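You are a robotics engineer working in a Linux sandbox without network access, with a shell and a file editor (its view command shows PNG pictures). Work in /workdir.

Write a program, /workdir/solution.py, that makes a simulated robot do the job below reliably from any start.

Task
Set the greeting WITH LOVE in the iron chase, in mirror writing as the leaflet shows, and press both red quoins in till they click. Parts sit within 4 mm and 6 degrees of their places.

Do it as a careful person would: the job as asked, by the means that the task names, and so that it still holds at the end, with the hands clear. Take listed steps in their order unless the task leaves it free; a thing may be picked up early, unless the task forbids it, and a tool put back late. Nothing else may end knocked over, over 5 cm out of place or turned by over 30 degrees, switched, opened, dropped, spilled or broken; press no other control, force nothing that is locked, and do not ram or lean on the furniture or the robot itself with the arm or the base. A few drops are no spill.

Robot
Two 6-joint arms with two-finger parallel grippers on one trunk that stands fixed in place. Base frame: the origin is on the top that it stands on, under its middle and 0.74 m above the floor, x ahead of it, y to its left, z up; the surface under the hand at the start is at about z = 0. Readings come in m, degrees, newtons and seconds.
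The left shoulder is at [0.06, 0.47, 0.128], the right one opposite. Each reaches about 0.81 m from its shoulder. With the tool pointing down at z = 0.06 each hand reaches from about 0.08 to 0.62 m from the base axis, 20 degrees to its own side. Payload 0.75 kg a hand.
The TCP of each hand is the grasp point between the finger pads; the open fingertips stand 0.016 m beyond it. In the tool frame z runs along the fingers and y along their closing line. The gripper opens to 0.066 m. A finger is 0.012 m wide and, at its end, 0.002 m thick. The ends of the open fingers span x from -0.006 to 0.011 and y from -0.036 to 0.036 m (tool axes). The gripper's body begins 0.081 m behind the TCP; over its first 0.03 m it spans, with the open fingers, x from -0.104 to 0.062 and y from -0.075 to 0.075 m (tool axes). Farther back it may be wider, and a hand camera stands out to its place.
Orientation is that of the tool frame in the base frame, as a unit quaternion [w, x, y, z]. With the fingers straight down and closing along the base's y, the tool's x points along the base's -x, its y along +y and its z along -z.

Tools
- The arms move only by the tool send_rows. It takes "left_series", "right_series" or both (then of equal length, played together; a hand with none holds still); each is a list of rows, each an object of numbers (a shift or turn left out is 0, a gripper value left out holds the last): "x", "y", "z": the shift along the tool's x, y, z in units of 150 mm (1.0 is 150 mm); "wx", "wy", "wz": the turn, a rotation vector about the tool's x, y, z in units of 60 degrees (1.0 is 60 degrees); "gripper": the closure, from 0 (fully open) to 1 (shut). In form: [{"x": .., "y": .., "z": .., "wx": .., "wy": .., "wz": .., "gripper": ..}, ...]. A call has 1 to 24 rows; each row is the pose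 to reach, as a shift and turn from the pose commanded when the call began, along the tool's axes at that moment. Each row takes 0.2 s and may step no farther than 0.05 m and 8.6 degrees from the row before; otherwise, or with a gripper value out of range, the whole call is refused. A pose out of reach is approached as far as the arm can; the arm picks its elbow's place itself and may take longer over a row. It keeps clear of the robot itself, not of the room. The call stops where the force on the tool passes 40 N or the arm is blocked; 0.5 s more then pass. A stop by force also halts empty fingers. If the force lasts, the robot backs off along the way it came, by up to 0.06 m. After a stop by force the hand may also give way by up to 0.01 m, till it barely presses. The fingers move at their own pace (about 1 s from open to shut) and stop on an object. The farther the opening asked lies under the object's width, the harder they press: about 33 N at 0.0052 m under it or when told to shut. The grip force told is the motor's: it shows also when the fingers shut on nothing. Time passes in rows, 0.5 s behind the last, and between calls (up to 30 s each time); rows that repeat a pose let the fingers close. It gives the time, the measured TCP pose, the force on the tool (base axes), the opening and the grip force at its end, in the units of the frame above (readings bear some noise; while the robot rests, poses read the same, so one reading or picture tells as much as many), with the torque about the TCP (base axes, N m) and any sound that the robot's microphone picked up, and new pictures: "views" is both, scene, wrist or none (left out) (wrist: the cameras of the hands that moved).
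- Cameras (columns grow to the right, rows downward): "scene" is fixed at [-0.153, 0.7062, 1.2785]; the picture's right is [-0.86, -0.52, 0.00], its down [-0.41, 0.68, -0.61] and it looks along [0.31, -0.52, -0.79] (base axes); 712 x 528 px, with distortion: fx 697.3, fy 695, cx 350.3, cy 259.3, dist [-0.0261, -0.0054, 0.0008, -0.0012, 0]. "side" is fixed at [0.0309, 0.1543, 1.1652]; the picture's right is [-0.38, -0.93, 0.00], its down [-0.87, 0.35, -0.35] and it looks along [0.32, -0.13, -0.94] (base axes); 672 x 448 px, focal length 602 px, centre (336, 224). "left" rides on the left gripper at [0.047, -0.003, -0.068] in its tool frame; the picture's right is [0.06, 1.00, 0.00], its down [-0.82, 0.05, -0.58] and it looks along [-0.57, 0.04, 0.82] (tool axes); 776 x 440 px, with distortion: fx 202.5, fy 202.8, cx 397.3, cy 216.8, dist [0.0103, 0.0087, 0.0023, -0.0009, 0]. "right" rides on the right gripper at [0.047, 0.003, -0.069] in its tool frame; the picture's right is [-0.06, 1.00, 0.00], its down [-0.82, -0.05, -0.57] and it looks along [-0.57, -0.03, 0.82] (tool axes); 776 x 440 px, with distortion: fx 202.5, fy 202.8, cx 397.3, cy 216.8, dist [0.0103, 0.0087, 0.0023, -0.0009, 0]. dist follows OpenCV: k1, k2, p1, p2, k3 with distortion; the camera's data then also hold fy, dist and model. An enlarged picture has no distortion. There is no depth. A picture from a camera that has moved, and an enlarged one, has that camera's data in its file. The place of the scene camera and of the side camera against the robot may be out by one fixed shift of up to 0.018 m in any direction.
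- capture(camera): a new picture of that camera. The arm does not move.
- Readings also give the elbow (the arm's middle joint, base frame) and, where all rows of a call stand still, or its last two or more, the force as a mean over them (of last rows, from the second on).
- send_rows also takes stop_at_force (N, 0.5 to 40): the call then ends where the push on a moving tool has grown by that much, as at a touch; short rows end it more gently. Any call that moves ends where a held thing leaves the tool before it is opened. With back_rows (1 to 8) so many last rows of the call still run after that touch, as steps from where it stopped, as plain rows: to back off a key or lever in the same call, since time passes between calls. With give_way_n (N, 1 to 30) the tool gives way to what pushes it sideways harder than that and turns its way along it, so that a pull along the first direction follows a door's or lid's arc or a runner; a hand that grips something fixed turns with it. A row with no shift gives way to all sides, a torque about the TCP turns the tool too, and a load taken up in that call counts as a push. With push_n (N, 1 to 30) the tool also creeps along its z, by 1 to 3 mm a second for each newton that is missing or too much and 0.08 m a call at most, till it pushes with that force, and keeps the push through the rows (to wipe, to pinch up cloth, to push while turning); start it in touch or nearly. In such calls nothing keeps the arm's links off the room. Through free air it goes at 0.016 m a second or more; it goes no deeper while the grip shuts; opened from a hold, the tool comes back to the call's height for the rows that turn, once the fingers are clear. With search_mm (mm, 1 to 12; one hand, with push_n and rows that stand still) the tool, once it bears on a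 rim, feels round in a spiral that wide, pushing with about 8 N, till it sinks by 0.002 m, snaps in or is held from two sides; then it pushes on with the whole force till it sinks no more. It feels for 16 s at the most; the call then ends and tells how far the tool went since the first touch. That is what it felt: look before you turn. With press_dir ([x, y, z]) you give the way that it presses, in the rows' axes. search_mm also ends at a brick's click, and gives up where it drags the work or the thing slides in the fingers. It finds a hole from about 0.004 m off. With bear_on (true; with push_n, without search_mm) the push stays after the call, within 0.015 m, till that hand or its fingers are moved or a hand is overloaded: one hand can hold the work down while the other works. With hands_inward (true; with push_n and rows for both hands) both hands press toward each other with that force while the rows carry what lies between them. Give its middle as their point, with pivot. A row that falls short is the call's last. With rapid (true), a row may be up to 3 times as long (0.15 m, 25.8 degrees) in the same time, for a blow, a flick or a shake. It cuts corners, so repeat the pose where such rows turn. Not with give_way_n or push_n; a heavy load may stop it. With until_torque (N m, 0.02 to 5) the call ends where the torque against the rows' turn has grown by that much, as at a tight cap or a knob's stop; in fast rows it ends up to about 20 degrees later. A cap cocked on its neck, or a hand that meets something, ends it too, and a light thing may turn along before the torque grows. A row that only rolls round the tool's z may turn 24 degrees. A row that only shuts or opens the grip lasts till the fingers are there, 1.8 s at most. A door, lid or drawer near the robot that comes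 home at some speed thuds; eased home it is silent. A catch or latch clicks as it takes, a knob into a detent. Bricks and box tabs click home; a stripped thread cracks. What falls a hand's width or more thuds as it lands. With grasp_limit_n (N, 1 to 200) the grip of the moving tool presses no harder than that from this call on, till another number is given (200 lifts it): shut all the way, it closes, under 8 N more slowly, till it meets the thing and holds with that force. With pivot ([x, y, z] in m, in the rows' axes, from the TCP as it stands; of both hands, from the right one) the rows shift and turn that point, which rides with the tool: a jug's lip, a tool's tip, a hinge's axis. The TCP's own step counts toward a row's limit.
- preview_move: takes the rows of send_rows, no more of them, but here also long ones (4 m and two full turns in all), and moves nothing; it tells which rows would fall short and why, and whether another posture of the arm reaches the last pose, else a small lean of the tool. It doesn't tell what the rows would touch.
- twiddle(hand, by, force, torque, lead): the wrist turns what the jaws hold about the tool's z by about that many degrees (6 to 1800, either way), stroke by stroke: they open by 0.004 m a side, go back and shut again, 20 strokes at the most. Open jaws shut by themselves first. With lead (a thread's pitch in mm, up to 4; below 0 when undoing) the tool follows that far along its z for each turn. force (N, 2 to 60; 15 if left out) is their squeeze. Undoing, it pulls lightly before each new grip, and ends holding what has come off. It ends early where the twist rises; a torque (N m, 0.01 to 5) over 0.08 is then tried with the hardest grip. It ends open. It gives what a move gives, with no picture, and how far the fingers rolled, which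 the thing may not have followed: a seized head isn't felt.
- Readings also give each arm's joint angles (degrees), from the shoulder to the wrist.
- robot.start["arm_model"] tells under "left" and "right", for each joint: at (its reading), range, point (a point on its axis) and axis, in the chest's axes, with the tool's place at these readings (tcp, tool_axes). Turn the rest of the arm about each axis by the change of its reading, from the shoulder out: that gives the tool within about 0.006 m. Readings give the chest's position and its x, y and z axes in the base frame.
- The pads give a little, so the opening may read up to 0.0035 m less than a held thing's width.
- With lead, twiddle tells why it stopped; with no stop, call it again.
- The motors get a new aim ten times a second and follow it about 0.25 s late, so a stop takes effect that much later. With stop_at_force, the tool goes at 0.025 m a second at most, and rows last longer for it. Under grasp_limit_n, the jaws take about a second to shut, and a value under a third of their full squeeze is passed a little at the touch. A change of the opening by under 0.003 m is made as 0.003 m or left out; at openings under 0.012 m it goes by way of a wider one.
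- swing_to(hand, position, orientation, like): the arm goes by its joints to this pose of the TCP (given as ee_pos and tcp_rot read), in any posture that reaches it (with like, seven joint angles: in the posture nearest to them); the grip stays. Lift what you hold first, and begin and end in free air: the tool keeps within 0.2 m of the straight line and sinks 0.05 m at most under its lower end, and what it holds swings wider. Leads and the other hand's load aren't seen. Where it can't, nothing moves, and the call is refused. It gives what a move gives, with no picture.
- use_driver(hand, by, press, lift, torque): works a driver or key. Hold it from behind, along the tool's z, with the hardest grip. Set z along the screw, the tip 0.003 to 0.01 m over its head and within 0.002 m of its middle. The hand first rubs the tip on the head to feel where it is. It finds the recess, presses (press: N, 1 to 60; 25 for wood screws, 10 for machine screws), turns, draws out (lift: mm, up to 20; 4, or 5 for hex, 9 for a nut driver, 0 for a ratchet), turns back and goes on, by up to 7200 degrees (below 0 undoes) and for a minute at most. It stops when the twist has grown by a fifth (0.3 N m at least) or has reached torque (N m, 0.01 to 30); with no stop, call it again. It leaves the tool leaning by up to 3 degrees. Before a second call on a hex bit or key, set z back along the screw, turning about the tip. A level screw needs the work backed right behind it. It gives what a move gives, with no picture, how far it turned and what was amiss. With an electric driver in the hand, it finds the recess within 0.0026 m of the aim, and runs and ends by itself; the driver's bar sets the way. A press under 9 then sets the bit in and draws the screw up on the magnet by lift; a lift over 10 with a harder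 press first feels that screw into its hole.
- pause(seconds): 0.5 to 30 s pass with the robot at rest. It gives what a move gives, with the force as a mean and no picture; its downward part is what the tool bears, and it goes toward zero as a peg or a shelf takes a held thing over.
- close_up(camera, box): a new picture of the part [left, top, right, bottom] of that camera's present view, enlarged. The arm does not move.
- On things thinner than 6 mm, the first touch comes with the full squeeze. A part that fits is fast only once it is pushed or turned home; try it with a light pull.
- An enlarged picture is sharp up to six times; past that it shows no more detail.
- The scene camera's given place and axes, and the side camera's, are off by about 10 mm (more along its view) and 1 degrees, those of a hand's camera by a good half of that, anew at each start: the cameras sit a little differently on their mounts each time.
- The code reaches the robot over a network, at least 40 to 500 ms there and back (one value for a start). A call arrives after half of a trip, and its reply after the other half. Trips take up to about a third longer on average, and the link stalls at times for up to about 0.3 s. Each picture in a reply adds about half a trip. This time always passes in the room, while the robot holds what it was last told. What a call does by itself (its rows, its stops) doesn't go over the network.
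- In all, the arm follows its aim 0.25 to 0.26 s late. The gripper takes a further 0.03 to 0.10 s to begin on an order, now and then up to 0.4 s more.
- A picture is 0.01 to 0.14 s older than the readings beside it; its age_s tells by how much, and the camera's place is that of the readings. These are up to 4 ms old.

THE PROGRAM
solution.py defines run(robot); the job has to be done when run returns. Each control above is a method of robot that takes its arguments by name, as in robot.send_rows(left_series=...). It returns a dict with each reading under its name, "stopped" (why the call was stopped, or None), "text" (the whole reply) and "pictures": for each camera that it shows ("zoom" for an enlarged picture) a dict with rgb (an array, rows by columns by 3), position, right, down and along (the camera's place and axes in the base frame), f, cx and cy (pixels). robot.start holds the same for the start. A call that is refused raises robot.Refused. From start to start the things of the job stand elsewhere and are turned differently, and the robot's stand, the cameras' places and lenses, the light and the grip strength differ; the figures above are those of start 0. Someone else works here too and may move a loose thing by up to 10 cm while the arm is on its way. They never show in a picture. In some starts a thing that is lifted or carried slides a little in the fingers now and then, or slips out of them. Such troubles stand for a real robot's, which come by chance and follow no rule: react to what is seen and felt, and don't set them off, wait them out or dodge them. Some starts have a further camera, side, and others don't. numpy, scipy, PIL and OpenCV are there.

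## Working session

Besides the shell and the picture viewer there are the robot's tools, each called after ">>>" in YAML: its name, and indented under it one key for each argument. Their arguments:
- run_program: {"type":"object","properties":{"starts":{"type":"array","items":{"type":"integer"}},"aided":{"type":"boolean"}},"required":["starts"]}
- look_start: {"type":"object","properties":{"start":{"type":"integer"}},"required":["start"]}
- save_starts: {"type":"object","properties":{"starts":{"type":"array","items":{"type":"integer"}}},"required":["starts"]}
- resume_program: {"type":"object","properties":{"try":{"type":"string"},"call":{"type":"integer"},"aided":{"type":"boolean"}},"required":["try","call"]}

Start 0 reads:
time_s: 0.0
left_ee_pos: [0.395, 0.4687, 0.2021]
left_tcp_rot: [-0.01, 0.0, 1.0, 0.0]
left_force: [0.2, 0.4, -0.3]
left_wrist_torque: [0.04, -0.01, 0.01]
left_gripper_width: 0.0659
left_grip_force: 0.0
left_joint angles: [0.2, -3.7, 0.0, 99.3, 0.0, 85.5, 0.2]
left_elbow: [0.0999, 0.4699, 0.431]
right_ee_pos: [0.2878, -0.3043, 0.3189]
right_tcp_rot: [-0.007, -0.001, 1.0, -0.004]
right_force: [0.3, 0.5, -1.4]
right_wrist_torque: [-0.03, 0.02, -0.04]
right_gripper_width: 0.0659
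right_grip_force: 0.0
right_joint angles: [36.0, -11.7, 0.0, 85.3, 0.1, 107.4, 35.8]
right_elbow: [0.0581, -0.4721, 0.4341]
chest position: [0.0001, -0.0, 0.128]
chest axes: [[1.0, 0.0, 0.0], [0.0, 1.0, 0.0], [0.0, 0.0, 1.0]]
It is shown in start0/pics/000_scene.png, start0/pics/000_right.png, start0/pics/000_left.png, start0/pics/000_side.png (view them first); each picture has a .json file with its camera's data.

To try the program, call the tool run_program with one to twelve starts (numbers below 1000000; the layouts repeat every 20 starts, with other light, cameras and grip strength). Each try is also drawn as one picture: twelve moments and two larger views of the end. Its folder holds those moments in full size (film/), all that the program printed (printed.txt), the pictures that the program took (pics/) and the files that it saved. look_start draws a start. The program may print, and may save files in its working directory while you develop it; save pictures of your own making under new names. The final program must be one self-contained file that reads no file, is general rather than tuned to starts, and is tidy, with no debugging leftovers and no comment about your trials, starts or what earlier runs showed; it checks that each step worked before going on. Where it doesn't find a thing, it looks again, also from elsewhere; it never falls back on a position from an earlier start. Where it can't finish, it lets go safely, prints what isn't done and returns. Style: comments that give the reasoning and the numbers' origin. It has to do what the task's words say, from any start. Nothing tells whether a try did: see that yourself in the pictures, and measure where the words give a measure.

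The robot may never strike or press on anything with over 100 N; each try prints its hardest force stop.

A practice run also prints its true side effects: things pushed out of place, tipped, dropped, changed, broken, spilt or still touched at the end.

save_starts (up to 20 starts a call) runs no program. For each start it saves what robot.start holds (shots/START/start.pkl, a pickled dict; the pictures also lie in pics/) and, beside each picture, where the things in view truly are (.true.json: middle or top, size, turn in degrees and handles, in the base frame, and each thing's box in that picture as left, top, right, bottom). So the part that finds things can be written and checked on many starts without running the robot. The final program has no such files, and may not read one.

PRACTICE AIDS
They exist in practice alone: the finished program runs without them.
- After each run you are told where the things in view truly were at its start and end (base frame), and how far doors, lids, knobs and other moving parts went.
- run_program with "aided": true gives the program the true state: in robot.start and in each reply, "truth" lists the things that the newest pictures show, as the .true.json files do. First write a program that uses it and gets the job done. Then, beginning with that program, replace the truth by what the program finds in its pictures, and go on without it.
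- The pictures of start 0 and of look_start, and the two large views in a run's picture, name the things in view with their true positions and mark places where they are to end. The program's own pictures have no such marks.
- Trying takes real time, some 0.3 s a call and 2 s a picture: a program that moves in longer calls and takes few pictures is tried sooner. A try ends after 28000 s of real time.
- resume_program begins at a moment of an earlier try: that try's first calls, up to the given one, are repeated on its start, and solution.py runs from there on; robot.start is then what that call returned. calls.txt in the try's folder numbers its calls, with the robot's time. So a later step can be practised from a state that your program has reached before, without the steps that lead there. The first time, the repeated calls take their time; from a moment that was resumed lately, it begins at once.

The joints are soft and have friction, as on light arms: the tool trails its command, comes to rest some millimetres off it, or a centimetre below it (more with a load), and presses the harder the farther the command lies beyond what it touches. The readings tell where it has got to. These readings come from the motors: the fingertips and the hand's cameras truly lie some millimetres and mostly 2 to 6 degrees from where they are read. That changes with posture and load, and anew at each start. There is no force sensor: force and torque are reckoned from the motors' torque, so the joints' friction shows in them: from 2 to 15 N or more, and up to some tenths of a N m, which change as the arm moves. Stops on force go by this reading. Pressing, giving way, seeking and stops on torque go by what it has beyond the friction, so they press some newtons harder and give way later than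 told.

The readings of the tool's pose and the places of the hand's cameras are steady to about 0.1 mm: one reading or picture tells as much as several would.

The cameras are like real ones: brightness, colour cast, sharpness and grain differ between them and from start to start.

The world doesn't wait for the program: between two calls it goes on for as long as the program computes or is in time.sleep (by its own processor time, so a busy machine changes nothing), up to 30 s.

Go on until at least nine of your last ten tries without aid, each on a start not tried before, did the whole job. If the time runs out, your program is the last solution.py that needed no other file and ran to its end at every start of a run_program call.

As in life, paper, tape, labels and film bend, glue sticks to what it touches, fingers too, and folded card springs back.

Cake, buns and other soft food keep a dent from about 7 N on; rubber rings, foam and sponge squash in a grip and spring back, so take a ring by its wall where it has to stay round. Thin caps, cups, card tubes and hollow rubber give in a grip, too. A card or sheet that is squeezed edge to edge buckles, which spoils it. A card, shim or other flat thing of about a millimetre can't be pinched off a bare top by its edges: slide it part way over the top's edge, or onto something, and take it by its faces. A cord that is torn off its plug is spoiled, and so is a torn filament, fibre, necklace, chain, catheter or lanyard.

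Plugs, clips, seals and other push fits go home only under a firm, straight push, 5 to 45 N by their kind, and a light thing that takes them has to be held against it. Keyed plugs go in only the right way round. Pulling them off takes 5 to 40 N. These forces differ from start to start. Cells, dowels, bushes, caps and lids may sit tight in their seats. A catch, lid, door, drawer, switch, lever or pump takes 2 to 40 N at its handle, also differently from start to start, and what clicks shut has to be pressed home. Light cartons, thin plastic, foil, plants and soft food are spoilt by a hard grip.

```bash
cd /workdir; ls -laR . | head -50; cat start0/pics/*.json; nproc; free -g; python3 -c "import cv2, scipy, numpy, sys; print(cv2.__version__, scipy.__version__, numpy.__version__, sys.version)"
```

```text
.:
total 16
drwxr-xr-x  4 agent agent 4096 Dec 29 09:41 .
drwxr-xr-x 22 root  root  4096 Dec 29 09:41 ..
drwxr-xr-x  2 agent agent 4096 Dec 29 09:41 pics
drwxr-xr-x  3 agent agent 4096 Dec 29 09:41 start0

./pics:
total 8
drwxr-xr-x 2 agent agent 4096 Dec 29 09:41 .
drwxr-xr-x 4 agent agent 4096 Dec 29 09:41 ..

./start0:
total 12
drwxr-xr-x 3 agent agent 4096 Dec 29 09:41 .
drwxr-xr-x 4 agent agent 4096 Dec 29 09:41 ..
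drwxr-xr-x 2 agent agent 4096 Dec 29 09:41 pics

./start0/pics:
total 2092
drwxr-xr-x 2 agent agent   4096 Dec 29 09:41 .
drwxr-xr-x 3 agent agent   4096 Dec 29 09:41 ..
-rw-r--r-- 1 agent agent    275 Jan  1  1970 000_left.json
-rw-r--r-- 1 agent agent 510092 Jan  1  1970 000_left.png
-rw-r--r-- 1 agent agent    279 Jan  1  1970 000_right.json
-rw-r--r-- 1 agent agent 474916 Jan  1  1970 000_right.png
-rw-r--r-- 1 agent agent    277 Jan  1  1970 000_scene.json
-rw-r--r-- 1 agent agent 607195 Jan  1  1970 000_scene.png
-rw-r--r-- 1 agent agent    199 Jan  1  1970 000_side.json
-rw-r--r-- 1 agent agent 517223 Jan  1  1970 000_side.png
{"position": [0.3496, 0.4655, 0.2719], "right": [-0.0623, 0.9981, 0.0018], "down": [0.828, 0.0506, 0.5585], "along": [0.5574, 0.0362, -0.8295], "f": 202.5, "cx": 397.3, "cy": 216.8, "fy": 202.8, "dist": [0.0103, 0.0087, 0.0023, -0.0009, 0], "model": "radial", "age_s": 0.117}{"position": [0.2408, -0.3002, 0.3875], "right": [0.0554, 0.9984, -0.0089], "down": [0.8257, -0.0408, 0.5627], "along": [0.5614, -0.0385, -0.8266], "f": 202.5, "cx": 397.3, "cy": 216.8, "fy": 202.8, "dist": [0.0103, 0.0087, 0.0023, -0.0009, 0], "model": "radial", "age_s": 0.103}{"position": [-0.153, 0.7062, 1.2785], "right": [-0.857, -0.5152, 0.0], "down": [-0.4085, 0.6795, -0.6094], "along": [0.314, -0.5223, -0.7929], "f": 697.3, "cx": 350.3, "cy": 259.3, "fy": 695.0, "dist": [-0.0261, -0.0054, 0.0008, -0.0012, 0], "model": "radial", "age_s": 0.118}{"position": [0.0309, 0.1543, 1.1652], "right": [-0.3777, -0.9259, 0.0], "down": [-0.8687, 0.3543, -0.3463], "along": [0.3206, -0.1308, -0.9381], "f": 601.7, "cx": 336.0, "cy": 224.0, "age_s": 0.109}2
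               total        used        free      shared  buff/cache   available
Mem:               3           0           3           0           0           3
Swap:              0           0           0
4.12.0 1.16.1 2.3.5 3.13.15 (main, Aug  5 2026, 12:25:43) [GCC 15.3.0]
```

View /workdir/start0/pics/000_scene.png

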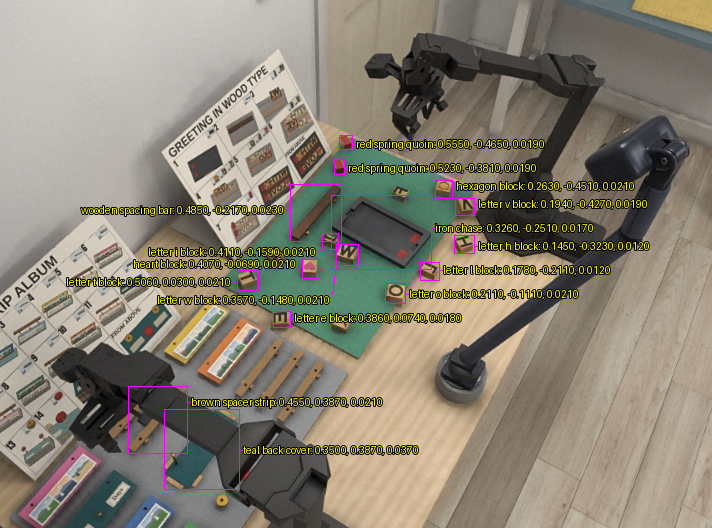

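View /workdir/start0/pics/000_right.png

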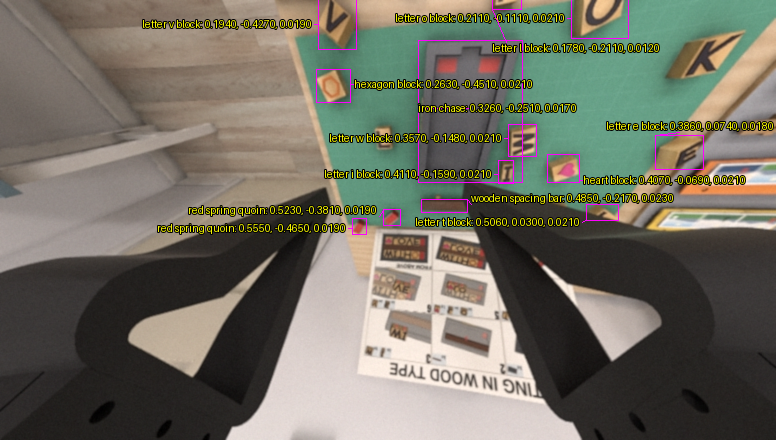

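View /workdir/start0/pics/000_left.png

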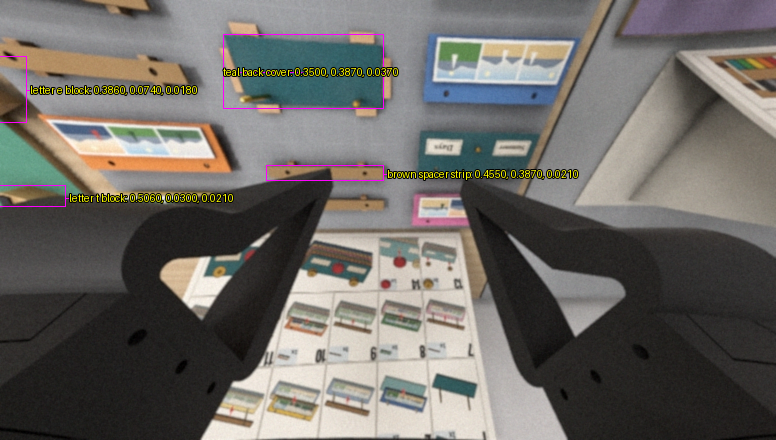

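View /workdir/start0/pics/000_side.png

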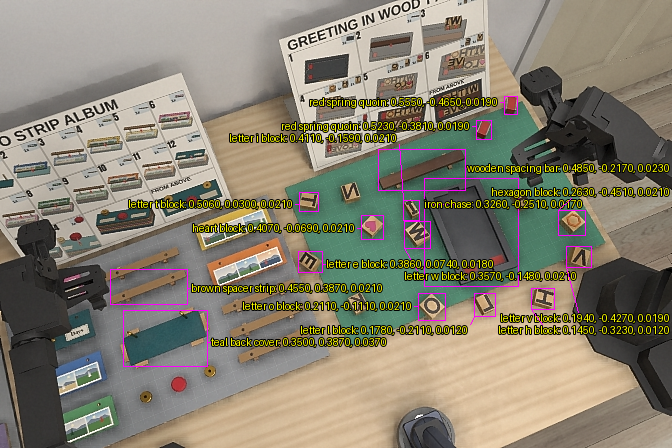

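>>> save_starts:
  starts: [0,1,2,3,4,5,6,7,8,9,10,11,12,13,14,15,16,17,18,19]

```text
shots/0: start.pkl, pics/000_scene.true.json, pics/000_right.true.json, pics/000_left.true.json, pics/000_side.true.json
shots/1: start.pkl, pics/000_scene.true.json, pics/000_right.true.json, pics/000_left.true.json, pics/000_side.true.json
shots/2: start.pkl, pics/000_scene.true.json, pics/000_right.true.json, pics/000_left.true.json, pics/000_side.true.json
shots/3: start.pkl, pics/000_scene.true.json, pics/000_right.true.json, pics/000_left.true.json, pics/000_side.true.json
shots/4: start.pkl, pics/000_scene.true.json, pics/000_right.true.json, pics/000_left.true.json, pics/000_side.true.json
shots/5: start.pkl, pics/000_scene.true.json, pics/000_right.true.json, pics/000_left.true.json, pics/000_side.true.json
shots/6: start.pkl, pics/000_scene.true.json, pics/000_right.true.json, pics/000_left.true.json, pics/000_side.true.json
shots/7: start.pkl, pics/000_scene.true.json, pics/000_right.true.json, pics/000_left.true.json, pics/000_side.true.json
shots/8: start.pkl, pics/000_scene.true.json, pics/000_right.true.json, pics/000_left.true.json, pics/000_side.true.json
shots/9: start.pkl, pics/000_scene.true.json, pics/000_right.true.json, pics/000_left.true.json, pics/000_side.true.json
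shots/10: start.pkl, pics/000_scene.true.json, pics/000_right.true.json, pics/000_left.true.json, pics/000_side.true.json
shots/11: start.pkl, pics/000_scene.true.json, pics/000_right.true.json, pics/000_left.true.json, pics/000_side.true.json
shots/12: start.pkl, pics/000_scene.true.json, pics/000_right.true.json, pics/000_left.true.json, pics/000_side.true.json
shots/13: start.pkl, pics/000_scene.true.json, pics/000_right.true.json, pics/000_left.true.json, pics/000_side.true.json
shots/14: start.pkl, pics/000_scene.true.json, pics/000_right.true.json, pics/000_left.true.json, pics/000_side.true.json
shots/15: start.pkl, pics/000_scene.true.json, pics/000_right.true.json, pics/000_left.true.json, pics/000_side.true.json
shots/16: start.pkl, pics/000_scene.true.json, pics/000_right.true.json, pics/000_left.true.json, pics/000_side.true.json
shots/17: start.pkl, pics/000_scene.true.json, pics/000_right.true.json, pics/000_left.true.json, pics/000_side.true.json
shots/18: start.pkl, pics/000_scene.true.json, pics/000_right.true.json, pics/000_left.true.json, pics/000_side.true.json
shots/19: start.pkl, pics/000_scene.true.json, pics/000_right.true.json, pics/000_left.true.json, pics/000_side.true.json
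```

```bash
cd /workdir; ls -la shots/0 shots/0/pics; cat shots/0/pics/000_scene.true.json; echo; cat shots/0/pics/000_right.true.json | head -c 1500; python3 -c "
import pickle
s=pickle.load(open('shots/0/start.pkl','rb'))
for k,v in s.items():
    if k=='pictures':
        for c,p in v.items(): print(c,{a:(b if a!='rgb' else b.shape) for a,b in p.items()})
    else: print(k,repr(v))
"
```

```text
shots/0:
total 4004
drwxr-xr-x  3 agent agent    4096 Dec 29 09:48 .
drwxr-xr-x 22 agent agent    4096 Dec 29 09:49 ..
drwxr-xr-x  2 agent agent    4096 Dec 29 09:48 pics
-rw-r--r--  1 agent agent 4084992 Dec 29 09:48 start.pkl

shots/0/pics:
total 2104
drwxr-xr-x 2 agent agent   4096 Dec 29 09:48 .
drwxr-xr-x 3 agent agent   4096 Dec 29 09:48 ..
-rw-r--r-- 1 agent agent    275 Jan  1  1970 000_left.json
-rw-r--r-- 1 agent agent 536696 Jan  1  1970 000_left.png
-rw-r--r-- 1 agent agent   2491 Jan  1  1970 000_left.true.json
-rw-r--r-- 1 agent agent    279 Jan  1  1970 000_right.json
-rw-r--r-- 1 agent agent 468267 Jan  1  1970 000_right.png
-rw-r--r-- 1 agent agent   2750 Jan  1  1970 000_right.true.json
-rw-r--r-- 1 agent agent    277 Jan  1  1970 000_scene.json
-rw-r--r-- 1 agent agent 597750 Jan  1  1970 000_scene.png
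-rw-r--r-- 1 agent agent   2844 Jan  1  1970 000_scene.true.json
-rw-r--r-- 1 agent agent    199 Jan  1  1970 000_side.json
-rw-r--r-- 1 agent agent 503581 Jan  1  1970 000_side.png
-rw-r--r-- 1 agent agent   2843 Jan  1  1970 000_side.true.json
{"time_s": 0.0, "things": [{"name": "iron chase", "centre": [0.326, -0.251, 0.017], "size": [0.202, 0.121, 0.016], "yaw": -4.0, "tilt": 0, "foot_top_z": [0.009, 0.025], "box": [331, 195, 431, 269]}, {"name": "wooden spacing bar", "centre": [0.485, -0.217, 0.023], "size": [0.189, 0.024, 0.011], "yaw": -90.0, "tilt": 0, "foot_top_z": [0.017, 0.028], "box": [290, 184, 341, 241]}, {"name": "letter o block", "centre": [0.211, -0.111, 0.021], "size": [0.036, 0.034, 0.023], "yaw": 20.0, "tilt": 0, "foot_top_z": [0.009, 0.032], "box": [385, 283, 405, 303]}, {"name": "letter t block", "centre": [0.506, 0.03, 0.021], "size": [0.029, 0.034, 0.023], "yaw": 148.0, "tilt": 0, "foot_top_z": [0.009, 0.032], "box": [237, 270, 258, 290]}, {"name": "heart block", "centre": [0.407, -0.069, 0.021], "size": [0.03, 0.034, 0.023], "yaw": 27.0, "tilt": 0, "foot_top_z": [0.009, 0.032], "box": [302, 259, 317, 278]}, {"name": "letter w block", "centre": [0.357, -0.148, 0.021], "size": [0.04, 0.034, 0.023], "yaw": -167.0, "tilt": 0, "foot_top_z": [0.009, 0.032], "box": [336, 244, 358, 265]}, {"name": "letter e block", "centre": [0.386, 0.074, 0.018], "size": [0.027, 0.034, 0.023], "yaw": -57.0, "tilt": 21, "foot_top_z": [0.0, 0.036], "box": [273, 311, 290, 327]}, {"name": "letter v block", "centre": [0.194, -0.427, 0.019], "size": [0.033, 0.034, 0.023], "yaw": 52.0, "tilt": 20, "foot_top_z": [0.0, 0.038], "box": [455, 198, 474, 215]}, {"name": "letter h block", "centre": [0.145, -0.323, 0.012], "size": [0.031, 0.034, 0.023], "yaw": -39.0, "tilt": 0, "foot_top_z":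 [0.0, 0.023], "box": [454, 235, 474, 253]}, {"name": "letter l block", "centre": [0.178, -0.211, 0.012], "size": [0.024, 0.034, 0.023], "yaw": -88.0, "tilt": 0, "foot_top_z": [0.0, 0.023], "box": [420, 262, 439, 280]}, {"name": "hexagon block", "centre": [0.263, -0.451, 0.021], "size": [0.034, 0.034, 0.023], "yaw": -75.0, "tilt": 0, "foot_top_z": [0.009, 0.032], "box": [435, 180, 452, 198]}, {"name": "letter i block", "centre": [0.411, -0.159, 0.021], "size": [0.016, 0.034, 0.023], "yaw": 96.0, "tilt": 0, "foot_top_z": [0.009, 0.032], "box": [322, 233, 338, 249]}, {"name": "red spring quoin", "centre": [0.523, -0.381, 0.019], "size": [0.022, 0.033, 0.019], "yaw": 44.0, "tilt": 0, "foot_top_z": [0.009, 0.028], "box": [334, 159, 344, 174]}, {"name": "red spring quoin", "centre": [0.555, -0.465, 0.019], "size": [0.022, 0.033, 0.019], "yaw": -123.0, "tilt": 0, "foot_top_z": [0.009, 0.028], "box": [339, 135, 352, 149]}, {"name": "brown spacer strip", "centre": [0.455, 0.387, 0.021], "size": [0.15, 0.016, 0.004], "yaw": -90.0, "tilt": 0, "foot_top_z": [0.019, 0.023], "box": [128, 386, 187, 453]}, {"name": "teal back cover", "centre": [0.35, 0.387, 0.037], "size": [0.15, 0.056, 0.055], "yaw": -90.0, "tilt": 0, "foot_top_z": [0.009, 0.064], "box": [164, 409, 239, 489]}]}
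{"time_s": 0.0, "things": [{"name": "iron chase", "centre": [0.326, -0.251, 0.017], "size": [0.202, 0.121, 0.016], "yaw": -4.0, "tilt": 0, "foot_top_z": [0.009, 0.025], "box": [418, 40, 522, 182]}, {"name": "wooden spacing bar", "centre": [0.485, -0.217, 0.023], "size": [0.189, 0.024, 0.011], "yaw": -90.0, "tilt": 0, "foot_top_z": [0.017, 0.028], "box": [421, 199, 467, 212]}, {"name": "letter o block", "centre": [0.211, -0.111, 0.021], "size": [0.036, 0.034, 0.023], "yaw": 20.0, "tilt": 0, "foot_top_z": [0.009, 0.032], "box": [571, -26, 628, 38]}, {"name": "letter t block", "centre": [0.506, 0.03, 0.021], "size": [0.029, 0.034, 0.023], "yaw": 148.0, "tilt": 0, "foot_top_z": [0.009, 0.032], "box": [586, 204, 618, 220]}, {"name": "heart block", "centre": [0.407, -0.069, 0.021], "size": [0.03, 0.034, 0.023], "yaw": 27.0, "tilt": 0, "foot_top_z": [0.009, 0.032], "box": [547, 154, 579, 182]}, {"name": "letter w block", "centre": [0.357, -0.148, 0.021], "size": [0.04, 0.034, 0.023], "yaw": -167.0, "tilt": 0, "foot_top_z": [0.009, 0.032], "box": [508, 124, 536, 156]}, {"name": "letter e block", "centre": [0.386, 0.074, 0.018], "size": [0.027, 0.034, 0.023], "yaw": -57.0, "tilt": 21, "foot_top_z": [0.0, 0.036], "box": [655, 135, 703, 169]}, {"name": "letter v block", "centre": [0.194, -0.427, 0.019], "size": [0.033, 0.034, 0.023], "yaw": 52.0, "tilt": 20, "foot_top_z": [0.0, 0.038], "box": [318, -3, 356, 49]}, {"name": "letter h block", "centre": [0.145, -0.323, 0.012], "size": [0.03stopped None
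text 'time_s: 0.0\nleft_ee_pos: [0.395, 0.4687, 0.2021]\nleft_tcp_rot: [-0.01, 0.0, 1.0, 0.0]\nleft_force: [0.2, 0.4, -0.3]\nleft_wrist_torque: [0.04, -0.01, 0.01]\nleft_gripper_width: 0.0659\nleft_grip_force: 0.0\nleft_joint angles: [0.2, -3.7, 0.0, 99.3, 0.0, 85.5, 0.2]\nleft_elbow: [0.0999, 0.4699, 0.431]\nright_ee_pos: [0.2878, -0.3043, 0.3189]\nright_tcp_rot: [-0.007, -0.001, 1.0, -0.004]\nright_force: [0.3, 0.5, -1.4]\nright_wrist_torque: [-0.03, 0.02, -0.04]\nright_gripper_width: 0.0659\nright_grip_force: 0.0\nright_joint angles: [36.0, -11.7, 0.0, 85.3, 0.1, 107.4, 35.8]\nright_elbow: [0.0581, -0.4721, 0.4341]\nchest position: [0.0001, -0.0, 0.128]\nchest axes: [[1.0, 0.0, 0.0], [0.0, 1.0, 0.0], [0.0, 0.0, 1.0]]'
time_s 0.0
left_ee_pos [0.395, 0.4687, 0.2021]
left_tcp_rot [-0.01, 0.0, 1.0, 0.0]
left_force [0.2, 0.4, -0.3]
left_wrist_torque [0.04, -0.01, 0.01]
left_gripper_width 0.0659
left_grip_force 0.0
left_joint angles [0.2, -3.7, 0.0, 99.3, 0.0, 85.5, 0.2]
left_elbow [0.0999, 0.4699, 0.431]
right_ee_pos [0.2878, -0.3043, 0.3189]
right_tcp_rot [-0.007, -0.001, 1.0, -0.004]
right_force [0.3, 0.5, -1.4]
right_wrist_torque [-0.03, 0.02, -0.04]
right_gripper_width 0.0659
right_grip_force 0.0
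right_joint angles [36.0, -11.7, 0.0, 85.3, 0.1, 107.4, 35.8]
right_elbow [0.0581, -0.4721, 0.4341]
chest position [0.0001, -0.0, 0.128]
chest axes [[1.0, 0.0, 0.0], [0.0, 1.0, 0.0], [0.0, 0.0, 1.0]]
scene {'position': array([-0.153 ,  0.7062,  1.2785]), 'right': array([-0.857 , -0.5152,  0.    ]), 'down': array([-0.4085,  0.6795, -0.6094]), 'along': array([ 0.314 , -0.5223, -0.7929]), 'f': 697.3, 'cx': 350.3, 'cy': 259.3, 'fy': 695.0, 'dist': array([-0.0261, -0.0054,  0.0008, -0.0012,  0.    ]), 'model': 'radial', 'age_s': 0.118, 'rgb': (528, 712, 3)}
right {'position': array([ 0.2408, -0.3002,  0.3875]), 'right': array([ 0.0554,  0.9984, -0.0089]), 'down': array([ 0.8257, -0.0408,  0.5627]), 'along': array([ 0.5614, -0.0385, -0.8266]), 'f': 202.5, 'cx': 397.3, 'cy': 216.8, 'fy': 202.8, 'dist': array([ 0.0103,  0.0087,  0.0023, -0.0009,  0.    ]), 'model': 'radial', 'age_s': 0.103, 'rgb': (440, 776, 3)}
left {'position': array([0.3496, 0.4655, 0.2719]), 'right': array([-0.0623,  0.9981,  0.0018]), 'down': array([0.828 , 0.0506, 0.5585]), 'along': array([ 0.5574,  0.0362, -0.8295]), 'f': 202.5, 'cx': 397.3, 'cy': 216.8, 'fy': 202.8, 'dist': array([ 0.0103,  0.0087,  0.0023, -0.0009,  0.    ]), 'model': 'radial', 'age_s': 0.117, 'rgb': (440, 776, 3)}
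side {'position': array([0.0309, 0.1543, 1.1652]), 'right': array([-0.3777, -0.9259,  0.    ]), 'down': array([-0.8687,  0.3543, -0.3463]), 'along': array([ 0.3206, -0.1308, -0.9381]), 'f': 601.7, 'cx': 336.0, 'cy': 224.0, 'age_s': 0.109, 'rgb': (448, 672, 3)}
arm_model {'left': {'at': [0.23, -3.69, 0.0, 99.29, -0.04, 85.52, 0.23], 'range': [[-175.0, 175.0], [-104.0, 70.0], [0.0, 0.0], [2.0, 178.0], [-175.0, 175.0], [-105.0, 126.0], [-175.0, 175.0]], 'point': [[0.06, 0.47, -0.048], [0.06, 0.47, 0.0], [0.06, 0.47, 0.0], [0.1001, 0.4698, 0.3032], [0.2991, 0.469, 0.2837], [0.3987, 0.4686, 0.274], [0.3966, 0.4687, 0.1692]], 'axis': [[0.0, 0.0, -1.0], [0.004, 1.0, 0.0], [0.0, 0.0, 0.0], [0.004, 1.0, 0.0], [-0.9952, 0.004, 0.0976], [0.0041, 1.0, 0.0007], [0.0196, -0.0007, 0.9998]], 'slides': [False, False, False, False, False, False, False], 'tcp': [0.3948, 0.4688, 0.0743], 'tool_axes': [[-0.9998, -0.0007, 0.0189], [-0.0007, 1.0, 0.0008], [-0.0189, 0.0007, -0.9998]]}, 'right': {'at': [35.96, -11.72, 0.0, 85.31, 0.14, 107.39, 35.81], 'range': [[-175.0, 175.0], [-104.0, 70.0], [0.0, 0.0], [2.0, 178.0], [-175.0, 175.0], [-105.0, 126.0], [-175.0, 175.0]], 'point': [[0.06, -0.47, -0.048], [0.06, -0.47, 0.0], [0.06, -0.47, 0.0], [0.0579, -0.4716, 0.3059], [0.2131, -0.3589, 0.3624], [0.2908, -0.3026, 0.3906], [0.2892, -0.3034, 0.2859]], 'axis': [[0.0, 0.0, 1.0], [-0.5873, 0.8094, 0.0], [0.0, 0.0, 0.0], [-0.5873, 0.8094, 0.0], [0.7764, 0.5633, 0.2826], [-0.5878, 0.809, 0.0023], [-0.0151, -0.0081, -0.9999]], 'slides': [False, False, False, False, False, False, False], 'tcp': [0.2878, -0.3042, 0.1909], 'tool_axes': [[-0.9999, -0.0025, 0.0143], [-0.0026, 1.0, -0.0081], [-0.0143, -0.0081, -0.9999]]}}
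```

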